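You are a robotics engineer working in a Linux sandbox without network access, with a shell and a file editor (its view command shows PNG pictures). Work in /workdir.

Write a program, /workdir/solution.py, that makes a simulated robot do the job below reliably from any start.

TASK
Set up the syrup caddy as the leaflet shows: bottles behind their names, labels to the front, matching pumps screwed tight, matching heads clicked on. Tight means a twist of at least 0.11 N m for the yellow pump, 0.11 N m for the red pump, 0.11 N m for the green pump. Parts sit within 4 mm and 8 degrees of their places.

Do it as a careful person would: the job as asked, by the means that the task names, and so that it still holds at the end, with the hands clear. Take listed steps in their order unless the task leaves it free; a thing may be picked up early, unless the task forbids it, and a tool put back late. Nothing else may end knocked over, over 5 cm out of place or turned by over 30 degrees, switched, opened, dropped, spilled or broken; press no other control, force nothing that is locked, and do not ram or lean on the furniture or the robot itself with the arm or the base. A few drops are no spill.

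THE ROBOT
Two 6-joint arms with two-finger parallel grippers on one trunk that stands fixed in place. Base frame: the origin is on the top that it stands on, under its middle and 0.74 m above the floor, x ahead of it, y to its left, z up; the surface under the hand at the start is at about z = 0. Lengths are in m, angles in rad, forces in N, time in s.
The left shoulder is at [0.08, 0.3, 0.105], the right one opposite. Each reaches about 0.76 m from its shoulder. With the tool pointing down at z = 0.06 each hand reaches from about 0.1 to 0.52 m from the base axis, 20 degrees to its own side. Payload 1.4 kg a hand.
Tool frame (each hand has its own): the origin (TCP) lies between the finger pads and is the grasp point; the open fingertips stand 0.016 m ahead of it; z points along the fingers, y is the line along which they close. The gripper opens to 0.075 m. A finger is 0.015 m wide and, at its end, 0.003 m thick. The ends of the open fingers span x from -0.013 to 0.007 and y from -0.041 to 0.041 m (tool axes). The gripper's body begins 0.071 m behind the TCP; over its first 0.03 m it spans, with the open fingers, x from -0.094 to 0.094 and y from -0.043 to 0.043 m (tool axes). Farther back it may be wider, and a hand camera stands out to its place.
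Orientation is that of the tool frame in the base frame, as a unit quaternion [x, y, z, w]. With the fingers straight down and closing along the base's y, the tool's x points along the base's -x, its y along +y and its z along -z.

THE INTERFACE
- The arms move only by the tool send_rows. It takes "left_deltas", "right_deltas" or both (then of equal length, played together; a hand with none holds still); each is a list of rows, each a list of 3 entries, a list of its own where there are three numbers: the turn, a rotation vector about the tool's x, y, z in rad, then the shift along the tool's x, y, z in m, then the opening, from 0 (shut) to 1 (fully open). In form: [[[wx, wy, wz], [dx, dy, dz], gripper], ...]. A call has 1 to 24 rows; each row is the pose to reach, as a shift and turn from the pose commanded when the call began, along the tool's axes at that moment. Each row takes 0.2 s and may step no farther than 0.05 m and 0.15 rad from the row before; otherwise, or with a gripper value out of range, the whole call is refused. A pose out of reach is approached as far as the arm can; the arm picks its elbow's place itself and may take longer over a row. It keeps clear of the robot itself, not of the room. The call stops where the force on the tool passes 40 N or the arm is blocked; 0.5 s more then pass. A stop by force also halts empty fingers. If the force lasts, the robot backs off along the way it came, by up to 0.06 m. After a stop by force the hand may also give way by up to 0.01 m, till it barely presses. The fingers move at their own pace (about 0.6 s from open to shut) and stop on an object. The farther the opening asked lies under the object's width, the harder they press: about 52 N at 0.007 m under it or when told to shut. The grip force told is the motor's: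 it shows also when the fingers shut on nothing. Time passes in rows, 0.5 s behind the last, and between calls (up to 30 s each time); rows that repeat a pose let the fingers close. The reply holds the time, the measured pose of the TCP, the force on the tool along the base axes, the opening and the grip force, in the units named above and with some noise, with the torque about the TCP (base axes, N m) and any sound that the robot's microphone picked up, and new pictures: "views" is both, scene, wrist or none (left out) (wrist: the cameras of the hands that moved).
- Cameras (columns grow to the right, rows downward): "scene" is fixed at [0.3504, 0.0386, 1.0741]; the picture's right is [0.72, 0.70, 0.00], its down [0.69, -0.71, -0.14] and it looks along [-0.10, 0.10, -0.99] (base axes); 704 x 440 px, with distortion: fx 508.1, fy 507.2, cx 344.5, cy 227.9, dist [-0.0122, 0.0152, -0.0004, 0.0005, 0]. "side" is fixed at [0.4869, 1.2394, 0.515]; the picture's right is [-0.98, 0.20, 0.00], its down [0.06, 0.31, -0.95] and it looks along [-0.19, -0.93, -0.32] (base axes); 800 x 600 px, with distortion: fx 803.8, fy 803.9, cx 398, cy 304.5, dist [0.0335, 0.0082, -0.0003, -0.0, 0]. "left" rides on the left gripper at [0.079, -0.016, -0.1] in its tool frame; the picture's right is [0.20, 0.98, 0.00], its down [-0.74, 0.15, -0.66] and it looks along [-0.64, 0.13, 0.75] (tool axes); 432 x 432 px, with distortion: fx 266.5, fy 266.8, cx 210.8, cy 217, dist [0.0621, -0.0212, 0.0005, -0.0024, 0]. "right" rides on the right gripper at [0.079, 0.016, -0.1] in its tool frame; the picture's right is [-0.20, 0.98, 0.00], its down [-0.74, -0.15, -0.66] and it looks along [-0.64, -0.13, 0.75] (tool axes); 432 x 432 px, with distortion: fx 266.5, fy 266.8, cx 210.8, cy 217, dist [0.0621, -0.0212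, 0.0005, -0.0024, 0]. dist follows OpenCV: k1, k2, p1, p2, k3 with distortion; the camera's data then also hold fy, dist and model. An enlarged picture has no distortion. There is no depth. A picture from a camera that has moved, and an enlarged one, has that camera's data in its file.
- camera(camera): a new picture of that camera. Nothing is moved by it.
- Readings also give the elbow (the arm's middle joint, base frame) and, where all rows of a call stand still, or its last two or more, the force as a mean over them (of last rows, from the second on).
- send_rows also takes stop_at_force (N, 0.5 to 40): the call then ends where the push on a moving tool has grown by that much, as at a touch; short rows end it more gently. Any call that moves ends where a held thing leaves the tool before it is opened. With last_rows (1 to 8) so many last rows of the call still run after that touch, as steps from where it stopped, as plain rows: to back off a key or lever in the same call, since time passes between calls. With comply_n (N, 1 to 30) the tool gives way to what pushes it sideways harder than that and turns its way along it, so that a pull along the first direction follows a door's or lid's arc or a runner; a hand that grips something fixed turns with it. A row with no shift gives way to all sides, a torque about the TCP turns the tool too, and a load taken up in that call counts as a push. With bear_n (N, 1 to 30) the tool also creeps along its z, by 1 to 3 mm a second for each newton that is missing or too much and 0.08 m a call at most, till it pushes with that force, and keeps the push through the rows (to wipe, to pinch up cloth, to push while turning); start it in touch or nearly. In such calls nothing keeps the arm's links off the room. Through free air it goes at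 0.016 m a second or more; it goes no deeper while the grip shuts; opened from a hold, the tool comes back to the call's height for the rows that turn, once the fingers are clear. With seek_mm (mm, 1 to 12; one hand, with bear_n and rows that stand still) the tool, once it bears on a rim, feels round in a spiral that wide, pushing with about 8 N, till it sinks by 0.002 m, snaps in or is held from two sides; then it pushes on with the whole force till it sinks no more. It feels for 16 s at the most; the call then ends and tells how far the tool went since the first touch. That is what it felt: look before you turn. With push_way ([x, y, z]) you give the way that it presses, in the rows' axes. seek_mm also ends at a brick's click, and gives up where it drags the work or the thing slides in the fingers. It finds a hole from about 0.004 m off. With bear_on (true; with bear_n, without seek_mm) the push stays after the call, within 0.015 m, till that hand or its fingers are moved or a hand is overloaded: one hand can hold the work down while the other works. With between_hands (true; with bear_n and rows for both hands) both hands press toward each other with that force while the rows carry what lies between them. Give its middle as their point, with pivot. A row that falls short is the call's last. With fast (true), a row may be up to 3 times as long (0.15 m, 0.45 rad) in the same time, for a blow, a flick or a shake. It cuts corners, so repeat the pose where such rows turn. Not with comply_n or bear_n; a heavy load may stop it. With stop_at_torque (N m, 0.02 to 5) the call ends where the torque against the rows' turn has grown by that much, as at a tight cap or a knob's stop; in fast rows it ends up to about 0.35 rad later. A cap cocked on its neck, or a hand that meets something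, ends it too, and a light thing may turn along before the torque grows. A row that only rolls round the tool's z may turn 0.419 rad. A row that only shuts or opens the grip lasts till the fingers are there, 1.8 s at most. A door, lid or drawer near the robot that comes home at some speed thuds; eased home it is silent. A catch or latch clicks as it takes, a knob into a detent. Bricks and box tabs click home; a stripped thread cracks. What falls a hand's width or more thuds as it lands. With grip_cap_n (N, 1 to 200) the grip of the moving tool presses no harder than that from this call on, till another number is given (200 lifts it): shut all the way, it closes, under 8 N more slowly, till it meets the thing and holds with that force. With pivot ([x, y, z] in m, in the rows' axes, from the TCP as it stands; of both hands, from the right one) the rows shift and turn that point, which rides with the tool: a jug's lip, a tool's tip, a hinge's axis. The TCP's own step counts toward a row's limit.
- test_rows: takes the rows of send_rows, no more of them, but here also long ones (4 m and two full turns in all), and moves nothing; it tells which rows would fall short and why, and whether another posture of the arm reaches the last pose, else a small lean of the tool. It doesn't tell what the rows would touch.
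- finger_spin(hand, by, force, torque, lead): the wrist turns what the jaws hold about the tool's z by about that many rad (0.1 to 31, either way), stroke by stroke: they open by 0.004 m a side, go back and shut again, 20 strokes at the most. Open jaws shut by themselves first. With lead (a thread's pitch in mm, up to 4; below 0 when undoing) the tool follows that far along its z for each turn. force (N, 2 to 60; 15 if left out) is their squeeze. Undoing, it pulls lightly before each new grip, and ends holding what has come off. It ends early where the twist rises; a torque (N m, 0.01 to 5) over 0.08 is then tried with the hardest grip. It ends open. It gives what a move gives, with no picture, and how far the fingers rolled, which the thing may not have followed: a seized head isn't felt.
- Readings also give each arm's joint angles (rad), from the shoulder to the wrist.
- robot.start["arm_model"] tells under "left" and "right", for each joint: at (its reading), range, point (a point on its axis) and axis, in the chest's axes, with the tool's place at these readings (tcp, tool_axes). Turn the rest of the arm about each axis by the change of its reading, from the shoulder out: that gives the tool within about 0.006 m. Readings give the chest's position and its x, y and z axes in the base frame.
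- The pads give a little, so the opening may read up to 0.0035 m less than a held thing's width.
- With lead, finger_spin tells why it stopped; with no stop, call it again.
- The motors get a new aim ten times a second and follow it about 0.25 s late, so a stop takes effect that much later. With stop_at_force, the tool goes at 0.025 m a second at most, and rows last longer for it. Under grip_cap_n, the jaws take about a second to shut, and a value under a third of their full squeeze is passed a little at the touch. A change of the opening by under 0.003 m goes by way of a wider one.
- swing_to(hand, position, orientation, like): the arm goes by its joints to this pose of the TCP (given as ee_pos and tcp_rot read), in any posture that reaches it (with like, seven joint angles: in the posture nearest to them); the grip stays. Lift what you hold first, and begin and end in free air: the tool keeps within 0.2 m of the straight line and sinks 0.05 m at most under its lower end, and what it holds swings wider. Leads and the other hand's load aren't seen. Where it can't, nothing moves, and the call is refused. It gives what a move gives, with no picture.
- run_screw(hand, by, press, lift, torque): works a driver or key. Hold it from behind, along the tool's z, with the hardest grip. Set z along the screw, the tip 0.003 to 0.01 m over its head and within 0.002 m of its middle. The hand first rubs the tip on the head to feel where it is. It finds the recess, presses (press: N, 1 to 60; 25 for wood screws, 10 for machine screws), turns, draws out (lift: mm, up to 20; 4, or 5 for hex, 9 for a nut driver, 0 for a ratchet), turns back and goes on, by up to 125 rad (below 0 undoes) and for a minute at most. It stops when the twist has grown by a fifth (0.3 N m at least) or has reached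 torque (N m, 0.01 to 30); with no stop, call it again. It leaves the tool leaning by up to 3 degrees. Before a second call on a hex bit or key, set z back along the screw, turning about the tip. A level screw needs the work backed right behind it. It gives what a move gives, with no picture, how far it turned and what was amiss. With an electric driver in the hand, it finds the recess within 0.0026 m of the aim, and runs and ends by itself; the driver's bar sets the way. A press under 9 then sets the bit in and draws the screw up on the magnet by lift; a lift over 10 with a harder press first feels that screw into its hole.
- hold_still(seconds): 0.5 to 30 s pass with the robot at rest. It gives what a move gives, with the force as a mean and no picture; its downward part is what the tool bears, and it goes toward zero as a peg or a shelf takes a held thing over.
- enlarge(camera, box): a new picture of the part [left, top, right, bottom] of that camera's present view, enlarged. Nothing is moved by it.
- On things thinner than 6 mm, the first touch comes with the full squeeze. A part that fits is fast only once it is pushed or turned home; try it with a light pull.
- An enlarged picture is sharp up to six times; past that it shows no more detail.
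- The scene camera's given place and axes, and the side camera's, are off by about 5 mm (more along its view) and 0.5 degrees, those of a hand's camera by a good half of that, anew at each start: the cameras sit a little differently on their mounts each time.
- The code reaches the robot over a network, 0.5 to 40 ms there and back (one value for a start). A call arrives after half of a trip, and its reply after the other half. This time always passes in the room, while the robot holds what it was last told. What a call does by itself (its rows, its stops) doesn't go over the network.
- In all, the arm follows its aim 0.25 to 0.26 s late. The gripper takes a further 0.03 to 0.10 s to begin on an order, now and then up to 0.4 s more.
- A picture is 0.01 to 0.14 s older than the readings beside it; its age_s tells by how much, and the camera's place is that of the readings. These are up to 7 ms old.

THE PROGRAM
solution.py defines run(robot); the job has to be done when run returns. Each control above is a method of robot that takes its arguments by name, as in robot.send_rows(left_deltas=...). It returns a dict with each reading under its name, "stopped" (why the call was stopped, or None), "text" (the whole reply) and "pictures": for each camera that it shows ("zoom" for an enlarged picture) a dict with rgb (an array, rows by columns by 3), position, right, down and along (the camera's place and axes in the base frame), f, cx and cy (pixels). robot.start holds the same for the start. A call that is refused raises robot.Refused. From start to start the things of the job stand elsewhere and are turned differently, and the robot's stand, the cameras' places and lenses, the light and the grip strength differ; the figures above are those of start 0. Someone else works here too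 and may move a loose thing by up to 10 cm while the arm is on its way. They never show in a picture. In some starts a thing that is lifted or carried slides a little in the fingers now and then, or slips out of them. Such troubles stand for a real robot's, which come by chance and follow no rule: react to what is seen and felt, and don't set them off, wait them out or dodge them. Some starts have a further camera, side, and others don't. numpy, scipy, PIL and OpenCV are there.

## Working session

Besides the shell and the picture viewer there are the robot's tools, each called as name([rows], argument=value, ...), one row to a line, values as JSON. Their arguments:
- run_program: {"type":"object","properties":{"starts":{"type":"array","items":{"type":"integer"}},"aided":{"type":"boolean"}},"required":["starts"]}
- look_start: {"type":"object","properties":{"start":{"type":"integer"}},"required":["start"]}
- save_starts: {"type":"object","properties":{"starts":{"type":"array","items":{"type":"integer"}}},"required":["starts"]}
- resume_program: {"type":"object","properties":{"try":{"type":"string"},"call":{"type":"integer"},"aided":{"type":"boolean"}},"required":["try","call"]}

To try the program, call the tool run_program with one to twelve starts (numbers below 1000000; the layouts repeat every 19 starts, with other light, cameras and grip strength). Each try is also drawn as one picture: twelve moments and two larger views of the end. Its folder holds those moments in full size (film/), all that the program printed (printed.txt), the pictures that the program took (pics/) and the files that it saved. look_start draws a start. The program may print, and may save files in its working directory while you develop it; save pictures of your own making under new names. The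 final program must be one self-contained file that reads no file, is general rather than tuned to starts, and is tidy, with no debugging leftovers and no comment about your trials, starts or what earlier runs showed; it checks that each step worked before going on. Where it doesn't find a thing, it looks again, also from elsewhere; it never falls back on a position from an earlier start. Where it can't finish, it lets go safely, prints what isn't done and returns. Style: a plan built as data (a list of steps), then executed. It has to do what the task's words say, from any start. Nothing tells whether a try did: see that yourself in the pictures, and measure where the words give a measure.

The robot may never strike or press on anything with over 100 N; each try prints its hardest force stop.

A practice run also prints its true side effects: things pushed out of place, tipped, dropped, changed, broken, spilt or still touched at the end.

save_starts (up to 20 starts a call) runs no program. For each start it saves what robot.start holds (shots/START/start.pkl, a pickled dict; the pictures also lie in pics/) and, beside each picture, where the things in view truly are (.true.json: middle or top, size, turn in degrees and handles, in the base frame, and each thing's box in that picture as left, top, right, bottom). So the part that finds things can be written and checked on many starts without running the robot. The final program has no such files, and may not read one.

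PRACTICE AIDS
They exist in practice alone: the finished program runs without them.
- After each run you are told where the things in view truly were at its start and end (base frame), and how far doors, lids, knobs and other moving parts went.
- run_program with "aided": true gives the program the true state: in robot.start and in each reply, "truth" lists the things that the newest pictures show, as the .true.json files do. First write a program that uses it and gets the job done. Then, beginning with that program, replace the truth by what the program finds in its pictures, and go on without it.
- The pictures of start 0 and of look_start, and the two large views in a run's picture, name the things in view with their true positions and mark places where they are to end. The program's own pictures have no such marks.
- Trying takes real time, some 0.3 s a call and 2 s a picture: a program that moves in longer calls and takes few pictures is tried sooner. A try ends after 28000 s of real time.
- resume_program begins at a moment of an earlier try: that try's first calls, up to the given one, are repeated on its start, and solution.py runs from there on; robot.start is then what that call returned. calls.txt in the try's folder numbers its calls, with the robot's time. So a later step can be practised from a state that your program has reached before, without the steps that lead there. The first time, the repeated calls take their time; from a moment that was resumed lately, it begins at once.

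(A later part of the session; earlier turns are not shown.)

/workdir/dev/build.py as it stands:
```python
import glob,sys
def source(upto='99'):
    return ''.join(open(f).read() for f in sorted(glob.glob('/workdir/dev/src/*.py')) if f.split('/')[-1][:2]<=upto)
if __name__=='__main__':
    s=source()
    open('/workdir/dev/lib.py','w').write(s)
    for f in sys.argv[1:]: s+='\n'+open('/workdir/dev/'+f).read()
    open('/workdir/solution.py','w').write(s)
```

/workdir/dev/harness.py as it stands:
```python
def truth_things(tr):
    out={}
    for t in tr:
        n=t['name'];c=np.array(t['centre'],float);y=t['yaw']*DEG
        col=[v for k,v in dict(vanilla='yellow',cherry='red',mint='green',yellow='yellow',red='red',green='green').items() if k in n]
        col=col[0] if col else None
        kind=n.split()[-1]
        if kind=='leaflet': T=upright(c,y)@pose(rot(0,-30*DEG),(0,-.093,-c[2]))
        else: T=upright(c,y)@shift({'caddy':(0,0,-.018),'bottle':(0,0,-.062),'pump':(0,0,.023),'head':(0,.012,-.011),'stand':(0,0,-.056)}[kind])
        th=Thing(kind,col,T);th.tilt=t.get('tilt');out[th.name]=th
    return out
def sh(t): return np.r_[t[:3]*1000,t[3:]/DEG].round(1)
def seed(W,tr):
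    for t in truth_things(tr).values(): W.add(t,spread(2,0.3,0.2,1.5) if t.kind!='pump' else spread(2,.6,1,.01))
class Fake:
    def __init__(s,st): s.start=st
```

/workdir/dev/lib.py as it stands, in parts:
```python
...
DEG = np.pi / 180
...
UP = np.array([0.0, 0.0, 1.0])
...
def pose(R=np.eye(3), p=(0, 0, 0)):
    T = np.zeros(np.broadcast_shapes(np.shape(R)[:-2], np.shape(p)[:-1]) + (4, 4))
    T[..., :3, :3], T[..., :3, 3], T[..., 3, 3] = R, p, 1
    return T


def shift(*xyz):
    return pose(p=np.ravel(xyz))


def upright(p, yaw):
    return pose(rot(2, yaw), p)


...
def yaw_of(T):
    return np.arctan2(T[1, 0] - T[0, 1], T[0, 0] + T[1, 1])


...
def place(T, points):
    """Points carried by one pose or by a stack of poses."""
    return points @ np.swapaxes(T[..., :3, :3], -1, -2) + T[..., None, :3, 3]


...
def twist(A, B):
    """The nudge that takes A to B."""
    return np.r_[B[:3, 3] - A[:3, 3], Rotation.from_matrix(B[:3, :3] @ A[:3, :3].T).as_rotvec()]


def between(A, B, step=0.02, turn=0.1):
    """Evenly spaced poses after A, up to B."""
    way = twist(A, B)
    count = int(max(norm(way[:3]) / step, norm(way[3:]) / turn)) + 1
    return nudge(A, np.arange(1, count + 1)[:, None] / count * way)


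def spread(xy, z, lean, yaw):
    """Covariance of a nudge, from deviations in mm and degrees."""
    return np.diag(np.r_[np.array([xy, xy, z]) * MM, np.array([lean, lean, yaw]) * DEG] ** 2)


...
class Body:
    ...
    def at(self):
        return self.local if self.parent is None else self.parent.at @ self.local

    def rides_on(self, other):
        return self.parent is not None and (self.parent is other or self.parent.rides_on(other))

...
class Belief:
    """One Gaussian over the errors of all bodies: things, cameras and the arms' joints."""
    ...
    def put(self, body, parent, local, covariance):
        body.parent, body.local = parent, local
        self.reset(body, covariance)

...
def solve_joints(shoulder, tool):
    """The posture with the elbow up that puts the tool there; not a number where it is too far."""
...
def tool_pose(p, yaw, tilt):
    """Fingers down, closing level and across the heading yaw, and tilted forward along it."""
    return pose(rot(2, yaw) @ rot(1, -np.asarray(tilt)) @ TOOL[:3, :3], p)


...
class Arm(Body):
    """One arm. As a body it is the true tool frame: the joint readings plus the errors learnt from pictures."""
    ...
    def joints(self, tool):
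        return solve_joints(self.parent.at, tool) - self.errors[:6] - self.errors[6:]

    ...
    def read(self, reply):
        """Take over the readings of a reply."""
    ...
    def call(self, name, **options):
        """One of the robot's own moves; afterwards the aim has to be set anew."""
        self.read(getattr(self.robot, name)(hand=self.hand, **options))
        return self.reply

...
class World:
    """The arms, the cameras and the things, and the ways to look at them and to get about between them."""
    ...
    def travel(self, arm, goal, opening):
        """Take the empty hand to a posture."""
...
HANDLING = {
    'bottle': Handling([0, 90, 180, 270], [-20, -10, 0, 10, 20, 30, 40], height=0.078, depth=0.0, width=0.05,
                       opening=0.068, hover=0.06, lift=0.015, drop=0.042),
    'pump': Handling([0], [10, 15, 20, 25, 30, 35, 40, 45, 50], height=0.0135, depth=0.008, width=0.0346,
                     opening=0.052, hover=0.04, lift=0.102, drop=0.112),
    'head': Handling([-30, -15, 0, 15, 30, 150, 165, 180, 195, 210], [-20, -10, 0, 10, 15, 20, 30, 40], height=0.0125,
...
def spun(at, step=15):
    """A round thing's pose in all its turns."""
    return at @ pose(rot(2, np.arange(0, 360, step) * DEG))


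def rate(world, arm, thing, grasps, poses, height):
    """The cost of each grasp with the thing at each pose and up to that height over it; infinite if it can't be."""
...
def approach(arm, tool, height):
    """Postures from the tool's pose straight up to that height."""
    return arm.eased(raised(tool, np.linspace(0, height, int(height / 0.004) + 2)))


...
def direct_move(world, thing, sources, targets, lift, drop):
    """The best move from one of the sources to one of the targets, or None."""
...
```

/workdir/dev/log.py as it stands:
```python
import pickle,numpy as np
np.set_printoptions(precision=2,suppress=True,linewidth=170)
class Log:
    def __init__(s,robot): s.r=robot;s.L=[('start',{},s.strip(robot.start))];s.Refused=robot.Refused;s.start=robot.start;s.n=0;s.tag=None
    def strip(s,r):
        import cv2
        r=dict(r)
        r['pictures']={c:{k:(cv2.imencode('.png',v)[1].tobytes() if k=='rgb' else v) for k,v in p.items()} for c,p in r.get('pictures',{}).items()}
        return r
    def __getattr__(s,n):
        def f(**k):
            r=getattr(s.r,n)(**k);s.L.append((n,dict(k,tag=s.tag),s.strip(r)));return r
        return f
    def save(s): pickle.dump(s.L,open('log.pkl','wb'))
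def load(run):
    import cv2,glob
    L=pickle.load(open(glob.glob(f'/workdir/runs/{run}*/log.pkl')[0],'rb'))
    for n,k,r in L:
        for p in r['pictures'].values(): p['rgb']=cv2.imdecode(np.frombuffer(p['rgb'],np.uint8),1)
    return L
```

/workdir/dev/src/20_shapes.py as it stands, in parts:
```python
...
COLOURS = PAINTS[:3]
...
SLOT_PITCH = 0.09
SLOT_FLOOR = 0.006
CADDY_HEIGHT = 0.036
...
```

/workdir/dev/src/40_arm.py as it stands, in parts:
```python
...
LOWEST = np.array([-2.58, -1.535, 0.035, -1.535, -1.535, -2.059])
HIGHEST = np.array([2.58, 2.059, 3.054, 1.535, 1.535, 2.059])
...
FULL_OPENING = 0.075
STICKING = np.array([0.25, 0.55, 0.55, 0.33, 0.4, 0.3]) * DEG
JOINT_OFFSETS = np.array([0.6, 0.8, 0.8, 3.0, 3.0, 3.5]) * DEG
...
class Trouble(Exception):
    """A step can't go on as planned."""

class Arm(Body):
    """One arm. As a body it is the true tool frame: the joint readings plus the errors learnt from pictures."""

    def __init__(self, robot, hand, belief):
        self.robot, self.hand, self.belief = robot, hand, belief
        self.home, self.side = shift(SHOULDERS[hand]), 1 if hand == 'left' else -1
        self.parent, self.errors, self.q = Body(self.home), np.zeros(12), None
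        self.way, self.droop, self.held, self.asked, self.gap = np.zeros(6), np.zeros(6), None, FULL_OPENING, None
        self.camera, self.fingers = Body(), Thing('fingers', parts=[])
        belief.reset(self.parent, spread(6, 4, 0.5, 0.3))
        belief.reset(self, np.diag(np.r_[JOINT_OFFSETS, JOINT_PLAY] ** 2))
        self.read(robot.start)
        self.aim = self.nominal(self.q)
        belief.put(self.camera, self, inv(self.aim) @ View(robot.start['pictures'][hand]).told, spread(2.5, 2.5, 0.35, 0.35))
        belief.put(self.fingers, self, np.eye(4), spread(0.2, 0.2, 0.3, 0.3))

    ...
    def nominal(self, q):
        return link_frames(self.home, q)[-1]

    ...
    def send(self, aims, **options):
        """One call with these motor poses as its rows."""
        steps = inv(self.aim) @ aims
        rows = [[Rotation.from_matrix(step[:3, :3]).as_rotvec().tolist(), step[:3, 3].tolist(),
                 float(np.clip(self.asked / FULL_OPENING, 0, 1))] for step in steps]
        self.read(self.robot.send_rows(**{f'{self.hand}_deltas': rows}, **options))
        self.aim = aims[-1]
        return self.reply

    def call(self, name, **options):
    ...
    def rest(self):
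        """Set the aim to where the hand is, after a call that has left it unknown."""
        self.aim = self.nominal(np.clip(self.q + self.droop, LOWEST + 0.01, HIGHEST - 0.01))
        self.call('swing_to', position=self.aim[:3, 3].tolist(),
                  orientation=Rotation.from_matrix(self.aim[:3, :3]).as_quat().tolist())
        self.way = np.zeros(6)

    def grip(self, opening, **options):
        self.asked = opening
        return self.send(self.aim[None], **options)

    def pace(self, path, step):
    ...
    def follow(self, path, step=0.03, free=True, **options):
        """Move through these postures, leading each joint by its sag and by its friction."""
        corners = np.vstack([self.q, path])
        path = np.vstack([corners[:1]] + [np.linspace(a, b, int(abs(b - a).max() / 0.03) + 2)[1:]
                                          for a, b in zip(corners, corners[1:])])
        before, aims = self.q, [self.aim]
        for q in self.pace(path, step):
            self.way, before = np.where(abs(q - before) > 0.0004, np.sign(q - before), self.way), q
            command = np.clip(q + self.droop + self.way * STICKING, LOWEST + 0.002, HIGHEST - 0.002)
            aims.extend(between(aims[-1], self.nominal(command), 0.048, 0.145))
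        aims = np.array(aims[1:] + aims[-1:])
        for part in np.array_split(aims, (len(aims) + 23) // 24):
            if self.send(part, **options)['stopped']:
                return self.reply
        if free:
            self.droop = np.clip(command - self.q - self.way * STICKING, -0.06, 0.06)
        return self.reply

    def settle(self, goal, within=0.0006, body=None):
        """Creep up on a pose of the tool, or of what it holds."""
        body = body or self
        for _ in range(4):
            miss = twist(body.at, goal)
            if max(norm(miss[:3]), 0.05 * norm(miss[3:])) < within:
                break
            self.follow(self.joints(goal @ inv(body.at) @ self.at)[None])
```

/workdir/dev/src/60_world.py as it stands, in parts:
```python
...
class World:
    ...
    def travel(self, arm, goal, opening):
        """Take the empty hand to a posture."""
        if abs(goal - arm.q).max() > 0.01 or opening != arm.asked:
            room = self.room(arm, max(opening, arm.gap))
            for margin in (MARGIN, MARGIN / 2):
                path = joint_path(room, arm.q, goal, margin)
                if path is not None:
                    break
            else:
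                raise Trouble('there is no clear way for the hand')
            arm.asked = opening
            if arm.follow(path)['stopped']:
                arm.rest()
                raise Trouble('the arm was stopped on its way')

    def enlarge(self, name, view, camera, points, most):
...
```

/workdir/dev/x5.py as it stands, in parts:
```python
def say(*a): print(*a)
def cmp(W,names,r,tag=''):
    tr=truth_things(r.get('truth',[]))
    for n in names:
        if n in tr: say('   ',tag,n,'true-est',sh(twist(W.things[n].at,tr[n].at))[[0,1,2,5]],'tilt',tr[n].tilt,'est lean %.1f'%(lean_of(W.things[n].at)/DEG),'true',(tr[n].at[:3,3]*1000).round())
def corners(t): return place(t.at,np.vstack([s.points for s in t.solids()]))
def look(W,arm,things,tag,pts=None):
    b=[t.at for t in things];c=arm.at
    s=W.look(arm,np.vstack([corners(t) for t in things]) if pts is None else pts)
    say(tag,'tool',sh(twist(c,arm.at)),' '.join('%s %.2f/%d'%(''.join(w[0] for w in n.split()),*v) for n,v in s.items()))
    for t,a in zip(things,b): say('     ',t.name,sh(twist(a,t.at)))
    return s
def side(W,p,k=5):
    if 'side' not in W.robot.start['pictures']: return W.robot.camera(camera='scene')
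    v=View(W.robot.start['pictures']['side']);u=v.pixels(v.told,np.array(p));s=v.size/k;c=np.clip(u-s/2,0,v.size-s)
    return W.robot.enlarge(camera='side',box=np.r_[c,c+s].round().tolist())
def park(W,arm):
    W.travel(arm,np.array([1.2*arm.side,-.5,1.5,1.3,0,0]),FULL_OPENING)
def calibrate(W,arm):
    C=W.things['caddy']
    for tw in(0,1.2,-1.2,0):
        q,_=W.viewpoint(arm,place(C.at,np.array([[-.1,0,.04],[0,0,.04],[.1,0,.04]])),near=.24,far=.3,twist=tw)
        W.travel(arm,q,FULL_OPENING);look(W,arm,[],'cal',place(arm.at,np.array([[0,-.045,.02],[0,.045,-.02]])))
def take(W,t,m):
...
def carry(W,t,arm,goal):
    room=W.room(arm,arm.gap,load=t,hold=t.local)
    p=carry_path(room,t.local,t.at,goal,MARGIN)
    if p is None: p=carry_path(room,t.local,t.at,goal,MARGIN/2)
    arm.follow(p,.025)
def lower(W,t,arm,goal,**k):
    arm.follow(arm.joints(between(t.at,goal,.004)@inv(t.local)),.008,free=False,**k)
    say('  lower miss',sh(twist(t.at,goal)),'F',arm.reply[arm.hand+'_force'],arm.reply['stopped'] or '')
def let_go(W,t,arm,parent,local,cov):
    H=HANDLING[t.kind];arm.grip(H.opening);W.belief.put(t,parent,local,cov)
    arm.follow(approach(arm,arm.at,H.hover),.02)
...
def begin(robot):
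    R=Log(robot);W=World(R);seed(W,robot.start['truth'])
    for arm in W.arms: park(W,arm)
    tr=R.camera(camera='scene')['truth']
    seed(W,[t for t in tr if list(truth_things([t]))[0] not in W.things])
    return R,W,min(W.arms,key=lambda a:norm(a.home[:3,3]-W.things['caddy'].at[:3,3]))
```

```bash
cd /workdir; cat > dev/t.py <<'E'
import sys,pickle,glob;sys.path.insert(0,'dev')
from lib import *
exec(open('dev/harness.py').read())
np.set_printoptions(precision=2,suppress=True,linewidth=170,sign=' ')
import log
L=log.load(sys.argv[1]);a=Arm(Fake(L[0][2]),'left',Belief());cp=a.q.copy()
for i,(n,k,r) in enumerate(L):
    if 'left_deltas' not in k: continue
    if r['stopped']: break
    A=[a.aim@pose(Rotation.from_rotvec(w).as_matrix(),d) for w,d,g in k['left_deltas']];a.aim=A[-1];q0=a.q;a.read(r);c=solve_joints(a.home,a.aim)
    print('%3d %2d'%(i,len(A)),'dc',' '.join('%6.2f'%v for v in np.clip((c-cp)/DEG,-99,99)),'| dq',' '.join('%6.2f'%v for v in np.clip((a.q-q0)/DEG,-99,99)),'| c-q',' '.join('%5.2f'%v for v in (c-a.q)/DEG));cp=c
E
python3 dev/t.py 009
```

```text
  1 18 dc  69.51 -54.15  11.43  -6.58   0.90  -0.80 | dq  70.35 -54.14  12.32  -6.76  -0.73  -1.11 | c-q -0.84 -0.01 -0.89  0.19  1.64  0.31
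  4 13 dc -23.65  -0.15  26.36  -6.62 -28.92 -48.08 | dq -23.63  -0.46  25.14  -5.88 -27.07 -47.84 | c-q -0.86  0.29  0.32 -0.55 -0.21  0.07
  5 12 dc -21.93  -0.15  23.92  -5.64 -26.63 -45.53 | dq -22.61  -0.30  23.61  -5.89 -25.97 -44.18 | c-q -0.18  0.45  0.64 -0.30 -0.88 -1.28
  8 19 dc -13.00  -5.07  -4.90   3.46  30.00  99.00 | dq -12.61  -4.35  -4.37   2.51  29.49  99.00 | c-q -0.57 -0.27  0.11  0.66 -0.36  0.79
 11 18 dc   2.64   5.16 -60.77 -36.85  22.37  10.01 | dq   2.61   4.64 -59.51 -35.95  20.67  10.81 | c-q -0.54  0.25 -1.16 -0.24  1.34 -0.01
 12 18 dc  -3.21   0.03  -0.77  -0.37  -5.35 -33.01 | dq  -3.23  -0.52  -1.25  -1.95  -3.95 -32.51 | c-q -0.52  0.81 -0.68  1.34 -0.07 -0.52
 13 18 dc  -8.13  -1.60  55.91  34.14 -31.75 -81.65 | dq  -8.51  -0.91  54.95  34.64 -31.50 -81.87 | c-q -0.14  0.12  0.29  0.84 -0.32 -0.29
 16  7 dc   4.39   2.29   0.36  -6.06  -3.10  30.06 | dq   3.73   2.02   0.44  -5.08  -2.67  29.74 | c-q  0.51  0.40  0.21 -0.13 -0.75  0.03
 19 12 dc -16.71  42.11 -39.38  20.40  41.91 -33.17 | dq -15.90  41.76 -38.55  19.76  40.65 -32.81 | c-q -0.29  0.75 -0.62  0.51  0.52 -0.33
 22  6 dc  -0.35   1.17  13.90 -13.73   0.85  -0.29 | dq  -0.52   1.15  13.09 -13.27   0.98  -0.40 | c-q -0.12  0.78  0.18  0.04  0.39 -0.21
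 23  2 dc   0.66   0.02  -1.39   0.84  -1.02   0.77 | dq   0.37   0.31  -0.59   0.57  -0.29   0.26 | c-q  0.16  0.48 -0.62  0.31 -0.34  0.30
 24  2 dc  -0.71  -1.39   1.40  -1.05   0.86  -0.69 | dq  -0.34  -0.19   0.59  -0.75   0.23  -0.29 | c-q -0.21 -0.73  0.19  0.01  0.29 -0.10
 25  2 dc   0.63  -0.11  -1.39   1.02  -0.97   0.80 | dq   0.21  -0.21  -0.67   0.77  -0.35   0.54 | c-q  0.21 -0.63 -0.53  0.27 -0.33  0.17
 26  2 dc  -0.58   1.20   1.48  -1.07   0.97  -0.93 | dq  -0.23   0.26   0.60  -0.63   0.35  -0.45 | c-q -0.13  0.31  0.35 -0.17  0.30 -0.31
 27  1 dc   0.00   0.00  -0.00   0.00  -0.00  -0.00 | dq   0.01  -0.05   0.31  -0.21  -0.00  -0.07 | c-q -0.15  0.36  0.03  0.04  0.30 -0.24
 28  3 dc   0.02  -1.66  -3.59   3.77  -0.00  -0.08 | dq  -0.07  -0.12  -2.25   3.34   0.06  -0.05 | c-q -0.05 -1.18 -1.31  0.46  0.24 -0.27
 31 14 dc   3.40   4.83 -13.55   8.64  -0.98  78.44 | dq   3.39   3.42 -13.42   7.88  -1.09  77.57 | c-q -0.04  0.24 -1.44  1.22  0.35  0.59
 32 13 dc  -9.48  -8.74  10.87  -2.74  -0.01  75.13 | dq  -9.12  -7.50   9.88  -1.87   0.69  75.13 | c-q -0.40 -1.01 -0.46  0.36 -0.35  0.60
 34  2 dc  -0.31   1.24   1.27  -1.17  -0.26   0.35 | dq  -0.28  -0.00   1.53  -1.36  -0.00   0.28 | c-q -0.44  0.23 -0.73  0.55 -0.60  0.67
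 35  2 dc  -0.03   0.14  -1.36   0.86  -0.25   0.07 | dq  -0.18   0.50  -0.75   0.82   0.00   0.24 | c-q -0.29 -0.13 -1.34  0.59 -0.85  0.49
 36  2 dc   0.65  -1.46   1.58  -1.28  -0.25  -0.78 | dq   0.26  -0.22   0.18  -0.71   0.00  -0.09 | c-q  0.11 -1.37  0.06  0.02 -1.10 -0.20
 37  2 dc  -0.60  -0.14   0.30   0.75  -0.25  -0.09 | dq  -0.16  -0.45   1.00  -0.09  -0.29  -0.19 | c-q -0.34 -1.06 -0.65  0.86 -1.06 -0.10
 39  2 dc   0.63   1.44  -1.78   0.21   0.84  -0.01 | dq   0.20   0.14  -1.08   0.36   0.29  -0.08 | c-q  0.10  0.23 -1.35  0.71 -0.50 -0.02
 40  2 dc  -0.57   0.20   1.50  -0.81  -1.04   0.68 | dq  -0.27   0.64  -0.16  -0.13  -0.46   0.16 | c-q -0.20 -0.21  0.32  0.03 -1.09  0.50
 41  2 dc   0.70  -1.54   0.56  -0.02   1.01  -0.68 | dq   0.27  -0.51   1.23  -0.32   0.29  -0.10 | c-q  0.23 -1.24 -0.35  0.33 -0.36 -0.08
 42  2 dc  -0.57   1.17  -1.76   0.96  -0.87   0.02 | dq  -0.18   0.09  -0.73   0.53  -0.23  -0.05 | c-q -0.15 -0.16 -1.38  0.76 -1.01 -0.01
 44  5 dc   0.61   0.21   4.53  -4.48   0.96   0.67 | dq   0.18   0.13   3.34  -3.81   0.35   0.62 | c-q  0.27 -0.07 -0.19  0.08 -0.39  0.04
 45  5 dc  -0.51   0.67   4.24  -4.91  -0.79  -0.59 | dq  -0.24   0.42   3.31  -3.90  -0.23  -0.22 | c-q  0.00  0.18  0.74 -0.92 -0.95 -0.34
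 46  1 dc  -0.00   0.00   0.00   0.00   0.00   0.00 | dq  -0.03   0.03   0.42  -0.68   0.00  -0.14 | c-q  0.03  0.15  0.32 -0.24 -0.95 -0.20
 47  5 dc  -0.16  -0.97 -14.59  14.55  -0.05   0.16 | dq  -0.03  -0.85 -13.56  13.95  -0.69   0.08 | c-q -0.10  0.03 -0.71  0.36 -0.32 -0.13
 51 17 dc -18.27  30.43 -43.08   3.82  -0.33 -73.40 | dq -18.07  29.26 -42.40   3.34  -0.91 -73.20 | c-q -0.30  1.21 -1.39  0.84  0.26 -0.33
 54  6 dc   0.49  -2.91  18.84 -15.89  -1.48  -0.03 | dq   0.12  -1.01  17.25 -14.75  -0.58  -0.18 | c-q  0.07 -0.70  0.19 -0.30 -0.64 -0.18
 55  2 dc  -0.64  -0.79   0.51  -0.47   0.02   0.70 | dq  -0.16  -0.41   0.28  -0.39  -0.35   0.28 | c-q -0.40 -1.08  0.42 -0.38 -0.27  0.24
 56  2 dc   0.52  -0.38   0.23  -0.08   1.17  -0.78 | dq   0.09  -0.12  -0.13   0.07   0.74  -0.43 | c-q  0.03 -1.34  0.78 -0.53  0.17 -0.11
 57  2 dc  -0.57  -0.26   0.35  -0.15  -1.16   0.85 | dq  -0.19  -0.59   0.58  -0.45  -0.51   0.54 | c-q -0.34 -1.01  0.55 -0.23 -0.49  0.20
 58  2 dc   0.63   1.43  -1.32   0.96   0.95  -0.89 | dq   0.18  -0.04  -0.62   0.78   0.28  -0.64 | c-q  0.10  0.46 -0.15 -0.05  0.18 -0.05
 59  1 dc  -0.00  -0.00   0.00  -0.00   0.00   0.00 | dq   0.15   0.03   0.03  -0.23  -0.12   0.08 | c-q -0.04  0.42 -0.18  0.18  0.30 -0.13
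 60  4 dc   0.15   0.37  -3.95   3.41  -0.12   0.08 | dq   0.01   1.63  -3.93   3.84  -0.00  -0.12 | c-q  0.10 -0.83 -0.20 -0.26  0.18  0.07
```

```bash
cd /workdir; python3 - <<'E'
p='/workdir/dev/src/40_arm.py';s=open(p).read()
s=s.replace("STICKING = np.array([0.25, 0.55, 0.55, 0.33, 0.4, 0.3]) * DEG","STICKING = np.array([0.18, 0.55, 0.45, 0.22, 0.32, 0.18]) * DEG\nSAGGING = np.array([0.15, 0.4, 0.4, 0.3, 0.3, 0.15]) * DEG")
s=s.replace('''class Arm(Body):''','''class Lead:
    """How far each motor's aim has to lie beyond its joint: a sag that drifts, and friction along the way it turns."""

    def __init__(self):
        self.parts, self.way = np.c_[np.zeros(6), STICKING], np.zeros(6)
        self.P = np.c_[SAGGING, 0.3 * STICKING][:, :, None] ** 2 * np.eye(2)

    def ahead(self, step):
        self.way = np.where(abs(step) > 0.0005, np.sign(step), self.way)
        self.P[:, 0, 0] += SAGGING ** 2 * norm(step)
        return self.parts[:, 0] + self.parts[:, 1] * self.way

    def load(self):
        self.P[:, 0, 0] += (2 * SAGGING) ** 2

    def learn(self, lead):
        H = np.c_[np.ones(6), self.way]
        PH = np.einsum('jab,jb->ja', self.P, H)
        gain = PH / ((PH * H).sum(1) + (0.12 * STICKING) ** 2 + (1 - abs(self.way)) * STICKING ** 2)[:, None]
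        self.parts += gain * (lead - (self.parts * H).sum(1))[:, None]
        self.parts = np.clip(self.parts, np.c_[np.full(6, -0.05), 0.3 * STICKING], np.c_[np.full(6, 0.05), 2.5 * STICKING])
        self.P -= gain[:, :, None] * PH[:, None]
        self.P += np.c_[0.1 * SAGGING, 0.04 * STICKING][:, :, None] ** 2 * np.eye(2)


class Arm(Body):''')
s=s.replace("self.way, self.droop, self.held, self.asked, self.gap = np.zeros(6), np.zeros(6), None, FULL_OPENING, None","self.lead, self.asked, self.gap = Lead(), FULL_OPENING, None")
s=s.replace('''        self.aim = aims[-1]
        return self.reply
''','''        self.aim = self.nominal(self.q) if self.reply['stopped'] else aims[-1]
        return self.reply
''')
s=s.replace("np.clip(self.q + self.droop, LOWEST","np.clip(self.q + self.lead.parts[:, 0], LOWEST").replace("        self.way = np.zeros(6)\n","        self.lead.way = np.zeros(6)\n")
s=s.replace('''        self.asked = opening
        return self.send''','''        self.asked = opening
        self.lead.load()
        return self.send''')
a=s.index("            self.way, before = np.where");b=s.index("    def settle")
s=s[:a]+'''            command, before = np.clip(q + self.lead.ahead(q - before), LOWEST + 0.002, HIGHEST - 0.002), q
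            aims.extend(between(aims[-1], self.nominal(command), 0.048, 0.145))
        aims = np.array(aims[1:] + aims[-1:] * 4)
        for first in range(0, len(aims), 24):
            if self.send(aims[first:first + 24], **options)['stopped']:
                raise Trouble(f'the {self.hand} arm was stopped: {self.reply["stopped"]}')
        if free:
            self.lead.learn(command - self.q)

'''+s[b:]
open(p,'w').write(s)
p='/workdir/dev/src/60_world.py';s=open(p).read()
s=s.replace('''            if arm.follow(path)['stopped']:
                arm.rest()
                raise Trouble('the arm was stopped on its way')
''','''            arm.follow(path)
''')
open(p,'w').write(s)
p='/workdir/dev/src/20_shapes.py';s=open(p).read()
s=s.replace("SLOT_FLOOR = 0.006","SLOT_FLOOR = 0.009")
open(p,'w').write(s)
E
cat >> dev/x5.py <<'E'
def retry(W,f,c,kind):
    for i in range(3):
        try: return f(W,c)
        except Trouble as e:
            say('TROUBLE',e)
            for arm in W.arms:
                n=f'{c} {kind}';t=W.things[n]
                if t.rides_on(arm):
                    W.belief.put(t,None,shift(1,1,0),spread(1,1,1,1));park(W,arm)
                    tr=truth_things(W.robot.camera(camera='scene')['truth'])[n];say('  now at',tr.at[:3,3],tr.tilt)
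                    W.belief.put(t,None,tr.at,spread(2,.3,.2,1.5))
def txt(arm):
    r=arm.reply;h=arm.hand
    return 'F %s T %s g %s %s '%(r[h+'_force'],r[h+'_wrist_torque'],r[h+'_opening'],r[h+'_finger_force'])+' '.join(l for l in r['text'].split('\n') if not l.startswith(('left_','right_','t:','chest','left joints','right joints')))[:600]
def pump(W,c,seat=.118):
    t=W.things[c+' pump'];B=W.things[c+' bottle'];H=HANDLING['pump'];on=shift(0,0,seat)
    m=direct_move(W,t,spun(t.at),spun(B.at@on),H.lift,H.drop);arm=m.arm
    take(W,t,m);goal=lambda h:upright(B.at[:3,3]+[0,0,h],yaw_of(m.target))
    cmp(W,[t.name],side(W,t.at[:3,3]-[0,0,.03],4))
    carry(W,t,arm,goal(seat+H.drop))
    look(W,arm,[t,B],'over');arm.settle(goal(.124+.092+.005),body=t)
    lower(W,t,arm,goal(.124+.035))
    look(W,arm,[t],'in');arm.settle(goal(.124+.03),body=t)
    cmp(W,[t.name,B.name],side(W,t.at[:3,3],6))
    for h in(.122,.116,.11):
        lower(W,t,arm,goal(h));say('    h',t.at[2,3]-B.at[2,3],txt(arm));cmp(W,[t.name,B.name],side(W,t.at[:3,3],6))
    let_go(W,t,arm,B,inv(B.at)@goal(t.at[2,3]-B.at[2,3]),spread(1,3,3,.01))
    look(W,arm,[t],'after');say('     on bottle',sh(twist(shift(0,0,0),t.local)));cmp(W,[t.name,B.name],side(W,t.at[:3,3],6))
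    return arm
E
cat > dev/r1.py <<'E'
def run(robot):
    R,W,arm=begin(robot)
    try:
        calibrate(W,arm)
        for c in COLOURS: retry(W,bottle,c,'bottle')
        say('PUMP')
        pump(W,'red')
    finally: R.save()
E
python3 dev/build.py log.py harness.py x5.py r1.py
```

```text
(no output)
```

run_program(starts=[8], aided=true)

```text
start 8: the program ran to its end; ended at 192 s after 141 calls; force stops 0; side effects: none; picture: runs/010_start8/film.png
truly, at the start (base frame, m): small vanilla bottle middle [0.392, 0.26, 0.062], turned -153.0 degrees; small cherry bottle middle [0.353, 0.099, 0.062], turned -7.0 degrees; small mint bottle middle [0.503, 0.131, 0.062], turned -98.0 degrees; yellow pump middle [0.218, -0.133, 0.089], turned -120.0 degrees; yellow pump head middle [0.108, 0.026, 0.011], turned -150.0 degrees; red pump middle [0.279, -0.026, 0.089], turned -120.0 degrees; red pump head middle [0.087, -0.052, 0.011], turned -123.0 degrees; green pump middle [0.249, -0.08, 0.089], turned -120.0 degrees; green pump head middle [0.049, 0.103, 0.011], turned -144.0 degrees; syrup caddy middle [0.244, 0.145, 0.018], turned -135.0 degrees; pump stand middle [0.249, -0.08, 0.056], turned -120.0 degrees; syrup leaflet middle [0.572, -0.053, 0.133], turned -131.0 degrees
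truly, at the end (base frame, m): small vanilla bottle middle [0.307, 0.208, 0.071], turned -135.0 degrees; small cherry bottle middle [0.243, 0.145, 0.071], turned -135.0 degrees; small mint bottle middle [0.18, 0.081, 0.071], turned -133.0 degrees; yellow pump middle [0.218, -0.133, 0.089], turned -120.0 degrees; yellow pump head middle [0.108, 0.026, 0.011], turned -150.0 degrees; red pump middle [0.243, 0.145, 0.102], turned -102.0 degrees; red pump head middle [0.087, -0.052, 0.011], turned -123.0 degrees; green pump middle [0.249, -0.08, 0.089], turned -120.0 degrees; green pump head middle [0.049, 0.103, 0.011], turned -144.0 degrees; syrup caddy middle [0.244, 0.145, 0.018], turned -135.0 degrees; pump stand middle [0.249, -0.08, 0.056], turned -120.0 degrees; syrup leaflet middle [0.572, -0.053, 0.133], turned -131.0 degrees
17 f 0.95/142
      red pump [-0.2  0.   0.1  0.   0.2 -0. ]
  miss [-3.1  1.5 -1.6  0.5  0.2  0. ]
  gap 0.0337 54.7 miss [-0.2 -0.3  1.1 -0.1 -0.2  0. ]
held tool [ 1.2  0.9 -0.   0.1 -0.1  0.3] yp 0.84/64 rp 0.91/186 gp 0.94/55 s 0.92/119 f 0.95/87
      red pump [ 1.3  0.9  1.8 -0.3 -0.3 -0.5]
     hold [-1.   0.  -1.6  0.3 -0.5  0.7] gap 0.0337
     red pump true-est [ -0.1  -0.4  -0.2 -59.4] tilt 0 est lean 0.1 true [281. -25. 212.]
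over tool [-0.5 -0.7  0.1 -0.1  0.  -0.2] yb 0.80/39 rb 0.89/27 gb 0.18/4 yp 0.75/37 rp 0.92/156 gp 0.80/53 c 1.00/6 s 0.87/179 f 0.95/74
      red pump [-0.4 -0.7  0.1 -0.1  0.  -0.8]
      red bottle [ 0.   0.  -0.  -0.   0.  -0.1]
  lower miss [ 0.8 -0.9  0.7 -0.3 -0.2  0.1] F [0.2, 0.0, 1.0] 
in tool [-0.   0.7 -0.3  0.1  0.1  0.1] yb 0.80/68 rb 0.89/66 gb 0.84/60 yp 0.25/12 rp 0.82/107 gp 0.89/70 c 0.94/34 s 0.68/179 f 0.90/87
      red pump [-0.1  0.8 -0.3  0.1  0.1 -0. ]
     red pump true-est [  0.3  -0.4  -0.5 -58.6] tilt 0 est lean 0.3 true [244. 144. 164.]
     red bottle true-est [ 0.4 -0.4 -0.4 -1. ] tilt 0 est lean 0.3 true [244. 144.   9.]
  lower miss [-0.3 -0.3 -1.6  0.2  0.1 -0.1] F [0.2, -0.8, 0.1] 
    h 0.12357645888912411 F [0.2, -0.8, 0.1] T [0.03, 0.02, 0.01] g 0.0337 54.6 
     red pump true-est [ -0.9  -0.8  -0.  -58.6] tilt 0 est lean 0.2 true [243. 144. 133.]
     red bottle true-est [ 0.4 -0.4 -0.4 -1. ] tilt 0 est lean 0.3 true [244. 144.   9.]
  lower miss [-0.3 -0.6 -1.3  0.1 -0.  -0.1] F [0.4, 0.1, 0.0] 
    h 0.11727089975564411 F [0.4, 0.1, 0.0] T [0.0, 0.0, 0.04] g 0.0337 54.3 
     red pump true-est [ -0.9   0.   -0.7 -58.6] tilt 0 est lean 0.1 true [243. 145. 126.]
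     red bottle true-est [-0.6  0.6 -0.4 -1. ] tilt 0 est lean 0.3 true [243. 145.   9.]
  lower miss [ 0.6 -0.7 -5.6  0.2  0.1 -0. ] F [0.1, 0.6, 5.5] 
    h 0.11559965365363806 F [0.1, 0.6, 5.5] T [0.18, 0.29, 0.02] g 0.0337 54.9 
     red pump true-est [  0.   -0.2  -0.  -58.6] tilt 0 est lean 0.2 true [243. 145. 125.]
     red bottle true-est [-0.6  0.6 -0.4 -1. ] tilt 0 est lean 0.3 true [243. 145.   9.]
after tool [-0.7 -0.4 -0.  -0.   0.1 -0.2] yb 0.78/79 rb 0.35/35 gb 0.83/71 yp 0.27/15 rp 0.92/113 gp 0.95/76 c 0.91/33 s 0.68/208 f 0.86/139
      red pump [-1.   1.  -0.2  0.3  0.4  0. ]
     on bottle [  0.2  -1.7 115.3  -0.1   0.2  90.6]
     red pump true-est [  0.4  -0.5   0.2 -58.6] tilt 0 est lean 0.4 true [243. 145. 125.]
     red bottle true-est [-0.5  0.5 -0.5 -1. ] tilt 0 est lean 0.2 true [243. 145.   9.]
```

```bash
cd /workdir; tail -3 runs/010_start8/calls.txt; grep -E "miss|slot|hold" runs/010_start8/printed.txt | cut -c1-110 | head -24
cat >> dev/x5.py <<'E'
def resume(robot):
    R=Log(robot);st=dict(robot.start);pics={}
    for c in('scene','left','right','side'):
        try: r=robot.camera(camera=c);pics[c]=r['pictures'][c];st['truth']=st.get('truth',[])+r['truth']
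        except robot.Refused: pass
    st.update({k:v for k,v in robot.hold_still(seconds=.5).items() if k.startswith(('left','right'))});st['pictures']=pics;R.start=st
    W=World(R)
    for a in W.arms: a.asked=min(a.gap+.0001,.075);a.rest()
    seed(W,st['truth'])
    arm=min(W.arms,key=lambda a:norm(a.home[:3,3]-W.things['caddy'].at[:3,3]))
    park(W,arm)
    seed(W,[t for t in R.camera(camera='scene')['truth'] if list(truth_things([t]))[0] not in W.things])
    C=W.things['caddy']
    for c in COLOURS:
        B,P=W.things[c+' bottle'],W.things[c+' pump']
        if B.at[2,3]>.005: W.belief.put(B,C,inv(C.at)@B.at,spread(1,.3,.3,1))
        if norm((P.at-B.at)[:2,3])<.01: W.belief.put(P,B,shift(0,0,P.at[2,3]-B.at[2,3]),spread(.5,.7,.5,.01))
    return R,W,arm
def upright_grip(W,t,arm,z=.0195):
    G=tool_pose(z*UP,0.,0.)[None];P=spun(upright(t.at[:3,3],0));cost=rate(W,arm,t,G,P,.01)[0]
    q=arm.joints(P@G);say('spin costs',dict(zip((q[:,5]/DEG).round().tolist(),cost.round(1).tolist())))
    y=yaw_of(P[cost.argmin()]);up=lambda:upright(t.at[:3,3],y)@G[0]
    W.travel(arm,approach(arm,up(),.04)[-1],.05);look(W,arm,[t],'hover')
    arm.follow(approach(arm,up(),.04)[::-1],.02);look(W,arm,[t],'at');arm.settle(up());say('  miss',sh(twist(arm.at,up())),'nominal-true',sh(twist(arm.at,arm.nominal(arm.q))))
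    return up
E
cat > dev/r1.py <<'E'
def run(robot):
    R,W,arm=resume(robot)
    try:
        calibrate(W,arm)
        t=W.things['red pump'];up=upright_grip(W,t,arm)
        for k in(dict(by=3,lead=3),dict(by=3,lead=3,torque=.15),dict(by=10,lead=3,torque=.15),dict(by=3,lead=3,torque=.15)):
            arm.call('finger_spin',**k);say(k,arm.reply['t'],txt(arm),'\n    q6 %.0f'%(arm.q[5]/DEG),sh(twist(up(),arm.at)))
            r=side(W,t.at[:3,3],6);say('   ',[(x['name'],x['centre'],x['yaw'],x['tilt']) for x in r['truth'] if x['name'] in('red pump','small cherry bottle')])
    finally: R.save()
E
python3 dev/build.py log.py harness.py x5.py r1.py
```

```text
139 191.3 s camera
140 191.4 s enlarge
141 191.8 s enlarge
  miss [ 0.7  1.5  1.3 -0.   0.3  0. ]
  gap 0.0497 55.0 miss [-0.7 -0.4 -0.5  0.   0.3 -0.4]
     hold [ 1.5 -0.6  0.   0.3  0.1  0.5] gap 0.0497
  miss [-0.1 -0.2 -0.5 -0.  -0.1 -0.1]
  lower miss [ 0.7 -0.6 -0.4 -0.  -0.1 -0.1] F [0.5, 0.0, -2.1] 
  lower miss [ 0.2 -0.4 -3.3 -0.  -0.   0. ] F [1.1, -0.7, 2.2] 
     in slot [ 0.1  0.4  0.3 -0.1  0.1 -0.6]
  miss [ 2.6 -0.3  2.  -0.1 -0.6  0. ]
  gap 0.0497 54.8 miss [ 0.1 -0.1 -0.2  0.1 -0.2 -0.1]
     hold [-0.5 -0.6 -1.1  0.3 -0.2 -0. ] gap 0.0497
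  miss [ 0.1 -0.2  0.2 -0.  -0.2  0.2]
  lower miss [-0.8 -0.9  0.2 -0.2  0.1 -0.3] F [-0.1, 0.7, -2.1] 
  lower miss [-0.2  0.7 -3.1 -0.1 -0.  -0.1] F [0.1, 0.2, 3.6] 
     in slot [ 0.4  0.8  1.  -0.3  0.   1.6]
  miss [-1.  -2.7  8.5 -0.3 -0.7 -0.6]
  gap 0.0501 55.2 miss [-2.4  1.3 -2.3  0.2  0.6 -0. ]
     hold [ 2.8 -0.8  0.4  0.3  0.5  0.1] gap 0.0501
  miss [0.4 0.1 0.3 0.  0.  0.1]
  lower miss [ 0.3 -0.3  0.1  0.1  0.  -0.1] F [-0.2, -0.2, -1.5] 
  lower miss [-0.3  0.3 -3.8  0.2 -0.1 -0.2] F [-0.4, 0.1, 2.5] 
     in slot [-0.2  0.2  0.6 -0.1 -0.  -0.1]
  miss [-3.1  1.5 -1.6  0.5  0.2  0. ]
  gap 0.0337 54.7 miss [-0.2 -0.3  1.1 -0.1 -0.2  0. ]
     hold [-1.   0.  -1.6  0.3 -0.5  0.7] gap 0.0337
```

resume_program(try="010_start8", call=141, aided=true)

```text
start 8: the program ran to its end; ended at 331 s after 39 calls; force stops 0; side effects: none; picture: runs/011_start8/film.png
truly, at the start (base frame, m): small vanilla bottle middle [0.392, 0.26, 0.062], turned -153.0 degrees; small cherry bottle middle [0.353, 0.099, 0.062], turned -7.0 degrees; small mint bottle middle [0.503, 0.131, 0.062], turned -98.0 degrees; yellow pump middle [0.218, -0.133, 0.089], turned -120.0 degrees; yellow pump head middle [0.108, 0.026, 0.011], turned -150.0 degrees; red pump middle [0.279, -0.026, 0.089], turned -120.0 degrees; red pump head middle [0.087, -0.052, 0.011], turned -123.0 degrees; green pump middle [0.249, -0.08, 0.089], turned -120.0 degrees; green pump head middle [0.049, 0.103, 0.011], turned -144.0 degrees; syrup caddy middle [0.244, 0.145, 0.018], turned -135.0 degrees; pump stand middle [0.249, -0.08, 0.056], turned -120.0 degrees; syrup leaflet middle [0.572, -0.053, 0.133], turned -131.0 degrees
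truly, at the end (base frame, m): small vanilla bottle middle [0.307, 0.208, 0.071], turned -135.0 degrees; small cherry bottle middle [0.243, 0.144, 0.071], turned -135.0 degrees; small mint bottle middle [0.18, 0.081, 0.071], turned -133.0 degrees; yellow pump middle [0.218, -0.133, 0.089], turned -120.0 degrees; yellow pump head middle [0.108, 0.026, 0.011], turned -150.0 degrees; red pump middle [0.243, 0.144, 0.096], turned -103.0 degrees; red pump head middle [0.087, -0.052, 0.011], turned -123.0 degrees; green pump middle [0.249, -0.08, 0.089], turned -120.0 degrees; green pump head middle [0.049, 0.103, 0.011], turned -144.0 degrees; syrup caddy middle [0.244, 0.145, 0.018], turned -135.0 degrees; pump stand middle [0.249, -0.08, 0.056], turned -120.0 degrees; syrup leaflet middle [0.572, -0.053, 0.133], turned -131.0 degrees
ool [-0.1  2.6  1.1  0.8 -0.8 -0.2] yb 0.78/48 rb 0.44/29 rp 0.90/70 c 0.91/79 s 0.57/14 f 0.99/142
cal tool [ 0.7  0.9  0.5  0.4 -0.1 -0.1] yb 0.77/43 rb 0.71/38 rp 0.89/65 c 0.74/115 f 0.97/140
cal tool [ 0.7  0.1 -0.1  0.2 -0.2 -0. ] yb 0.82/84 rb 0.64/28 gb 0.61/26 yh 0.82/11 rp 1.00/31 rh 1.00/17 c 0.72/154 s 0.47/70 f 0.77/142
cal tool [-0.6 -1.5 -0.3  0.   0.3 -0.2] yb 0.75/92 rb 0.65/46 gb 0.90/5 yp 0.74/42 rp 0.99/75 gp 0.77/28 c 0.98/101 s 0.77/44 f 0.92/142
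spin costs {34.0: 0.4, 47.0: 0.4, 61.0: 0.5, 75.0: 0.5, 89.0: 0.5, 105.0: 0.6, 121.0: inf, 138.0: inf, 155.0: inf, 174.0: inf, -168.0: inf, -150.0: inf, -133.0: inf, -116.0: 0.9, -100.0: 0.6, -85.0: 0.5, -70.0: 0.5, -57.0: 0.4, -43.0: 0.4, -30.0: 0.4, -17.0: 0.4, -4.0: 0.4, 8.0: 0.4, 21.0: 0.4}
hover tool [ 0.3  0.4  0.7  0.1 -0.2  0.2] yb 0.74/116 rb 0.67/68 gb 0.68/142 yp 0.27/22 yh 0.80/20 rp 0.93/154 gp 0.72/74 c 0.99/93 s 0.87/259 f 0.99/148
      red pump [-0.3  0.4  0.1  0.2  0.3 -0.3]
at tool [ 0.5  0.1  0.1  0.1 -0.1 -0.1] yb 0.80/107 rb 0.68/65 gb 0.68/101 rp 0.96/153 gp 0.61/44 c 0.95/100 s 0.93/103 f 0.97/148
      red pump [-0.   0.1  0.1  0.1  0.1 -0. ]
  miss [ 0.   0.1  0.5 -0.1 -0.2  0.1] nominal-true [-1.9  1.6 -1.3 -0.2  1.4  0.4]
{'by': 3, 'lead': 3} 248.9 F [1.5, -0.2, 0.8] T [0.0, 0.02, 0.04] g 0.0528 0.1 fingers rolled: 3.002 strokes: 3 
    q6 -48 [  3.1  -5.   -3.2  -0.2   1.3 -50.2]
    [('small cherry bottle', [0.244, 0.145, 0.071], -137.0, 0), ('red pump', [0.244, 0.145, 0.1], 89.0, 0)]
{'by': 3, 'lead': 3, 'torque': 0.15} 276.5 F [0.5, -0.1, -0.4] T [0.06, 0.01, 0.0] g 0.0519 0.0 fingers rolled: 3.002 strokes: 3 
    q6 -41 [  4.9  -1.1  -7.1  -0.3   1.4 -41.1]
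    [('small cherry bottle', [0.244, 0.145, 0.071], -136.0, 0), ('red pump', [0.244, 0.145, 0.099], -79.0, 0)]
{'by': 10, 'lead': 3, 'torque': 0.15} 316.9 F [-0.3, -0.2, 0.5] T [0.01, 0.01, -0.06] g 0.0523 0.0 fingers rolled: 6.248 strokes: 4 stopped: the twist at the wrist rose to the torque asked for 
    q6 -15 [  6.9  -1.9 -11.1  -1.    1.7 -10.6]
    [('small cherry bottle', [0.244, 0.144, 0.071], -134.0, 0), ('red pump', [0.244, 0.144, 0.096], -95.0, 0)]
{'by': 3, 'lead': 3, 'torque': 0.15} 330.8 F [0.0, -0.3, 0.6] T [0.02, 0.01, -0.01] g 0.0513 0.1 fingers rolled: 0.087 strokes: 2 stopped: the twist at the wrist rose to the torque asked for 
    q6 -26 [  4.   -1.8 -10.9  -0.9   2.5 -23.5]
    [('small cherry bottle', [0.243, 0.144, 0.071], -135.0, 0), ('red pump', [0.243, 0.144, 0.096], -103.0, 0)]
```

```bash
cd /workdir; tail -2 runs/011_start8/calls.txt
cat >> dev/x5.py <<'E'
def tr_of(r,*names): return [(x['name'],x['centre'],x['yaw'],x['tilt']) for x in r['truth'] if x['name'] in names]
def head_over(W,c,pc):
    t=W.things[c+' head'];P=W.things[pc+' pump'];C=W.things['caddy'];H=HANDLING['head']
    goal=lambda h:upright(P.at[:3,3]+[0,0,h],yaw_of(C.at))
    m=direct_move(W,t,t.at[None],goal(.036)[None],H.lift,H.drop);arm=m.arm;say('grasp',arm.hand,sh(twist(tool_pose(np.zeros(3),0.,0.),m.grasp)))
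    take(W,t,m);carry(W,t,arm,goal(.056))
    for i in range(2): look(W,arm,[t,P],'over',np.vstack([corners(t),place(P.at,np.array([[-.02,-.02,0],[.02,.02,0]]))]));arm.settle(goal(.049),body=t,within=.0004)
    say('miss',sh(twist(t.at,goal(.049))));cmp(W,[t.name,P.name],side(W,t.at[:3,3],6))
    return t,arm,goal
E
cat > dev/r1.py <<'E'
def run(robot):
    R,W,arm=resume(robot)
    try:
        calibrate(W,arm)
        t,arm,goal=head_over(W,'green','red');P=W.things['red pump']
        for h in(.044,.04,.036,.032,.028,.024,.02,.015,.01):
            q0=arm.q
            arm.follow(arm.joints(between(t.at,goal(h),.004)@inv(t.local)),.008,free=False)
            say('h',h,sh(twist(goal(0),t.at)),txt(arm));say('     ',tr_of(side(W,t.at[:3,3],6),'green pump head'))
            if 'click' in arm.reply['text']: break
        let_go(W,t,arm,P,inv(P.at)@t.at,spread(1,2,2,3));look(W,arm,[t],'after');say(sh(twist(goal(0),t.at)),tr_of(side(W,t.at[:3,3],6),'green pump head','red pump'))
    finally: R.save()
E
python3 dev/build.py log.py harness.py x5.py r1.py
```

```text
179 330.8 s finger_spin
180 330.9 s enlarge
```

resume_program(try="011_start8", call=180, aided=true)

```text
start 8: the program crashed; ended at 360 s after 22 calls; force stops 0; side effects: none; picture: runs/012_start8/film.png
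truly, at the start (base frame, m): small vanilla bottle middle [0.392, 0.26, 0.062], turned -153.0 degrees; small cherry bottle middle [0.353, 0.099, 0.062], turned -7.0 degrees; small mint bottle middle [0.503, 0.131, 0.062], turned -98.0 degrees; yellow pump middle [0.218, -0.133, 0.089], turned -120.0 degrees; yellow pump head middle [0.108, 0.026, 0.011], turned -150.0 degrees; red pump middle [0.279, -0.026, 0.089], turned -120.0 degrees; red pump head middle [0.087, -0.052, 0.011], turned -123.0 degrees; green pump middle [0.249, -0.08, 0.089], turned -120.0 degrees; green pump head middle [0.049, 0.103, 0.011], turned -144.0 degrees; syrup caddy middle [0.244, 0.145, 0.018], turned -135.0 degrees; pump stand middle [0.249, -0.08, 0.056], turned -120.0 degrees; syrup leaflet middle [0.572, -0.053, 0.133], turned -131.0 degrees
truly, at the end (base frame, m): small vanilla bottle middle [0.307, 0.208, 0.071], turned -135.0 degrees; small cherry bottle middle [0.243, 0.144, 0.071], turned -135.0 degrees; small mint bottle middle [0.18, 0.081, 0.071], turned -133.0 degrees; yellow pump middle [0.218, -0.133, 0.089], turned -120.0 degrees; yellow pump head middle [0.108, 0.026, 0.011], turned -150.0 degrees; red pump middle [0.243, 0.144, 0.096], turned -103.0 degrees; red pump head middle [0.087, -0.052, 0.011], turned -123.0 degrees; green pump middle [0.249, -0.08, 0.089], turned -120.0 degrees; green pump head middle [0.049, 0.103, 0.011], turned -144.0 degrees; syrup caddy middle [0.244, 0.145, 0.018], turned -135.0 degrees; pump stand middle [0.249, -0.08, 0.056], turned -120.0 degrees; syrup leaflet middle [0.572, -0.053, 0.133], turned -131.0 degrees
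cal tool [ 0.1  2.5  1.   0.7 -0.8 -0.2] yb 0.79/47 rb 0.32/33 rp 0.96/69 gp 0.00/6 c 0.94/88 s 0.54/13 f 0.98/142
cal tool [ 0.5  0.8  0.6  0.4 -0.2  0. ] yb 0.75/44 rb 0.71/25 rp 0.91/75 c 0.74/115 f 0.97/140
cal tool [ 0.7  0.4  0.1  0.2 -0.1  0.1] yb 0.80/83 rb 0.71/23 gb 0.52/23 yh 0.88/16 rp 1.00/35 rh 1.00/21 gp 0.88/8 c 0.72/154 s 0.46/69 f 0.80/142
cal tool [-0.6 -1.4 -0.2 -0.   0.1 -0.4] yb 0.74/92 rb 0.54/31 gb 0.82/5 yp 0.73/46 rp 0.99/77 gp 0.69/29 c 0.97/99 s 0.81/47 f 0.93/142
Traceback (most recent call last):
  File "solution.py", line 1279, in run
    t,arm,goal=head_over(W,'green','red');P=W.things['red pump']
               ~~~~~~~~~^^^^^^^^^^^^^^^^^
  File "solution.py", line 1269, in head_over
    m=direct_move(W,t,t.at[None],goal(.036)[None],H.lift,H.drop);arm=m.arm;say('grasp',arm.hand,sh(twist(tool_pose(np.zeros(3),0.,0.),m.grasp)))
                                                                     ^^^^^
AttributeError: 'NoneType' object has no attribute 'arm'
```

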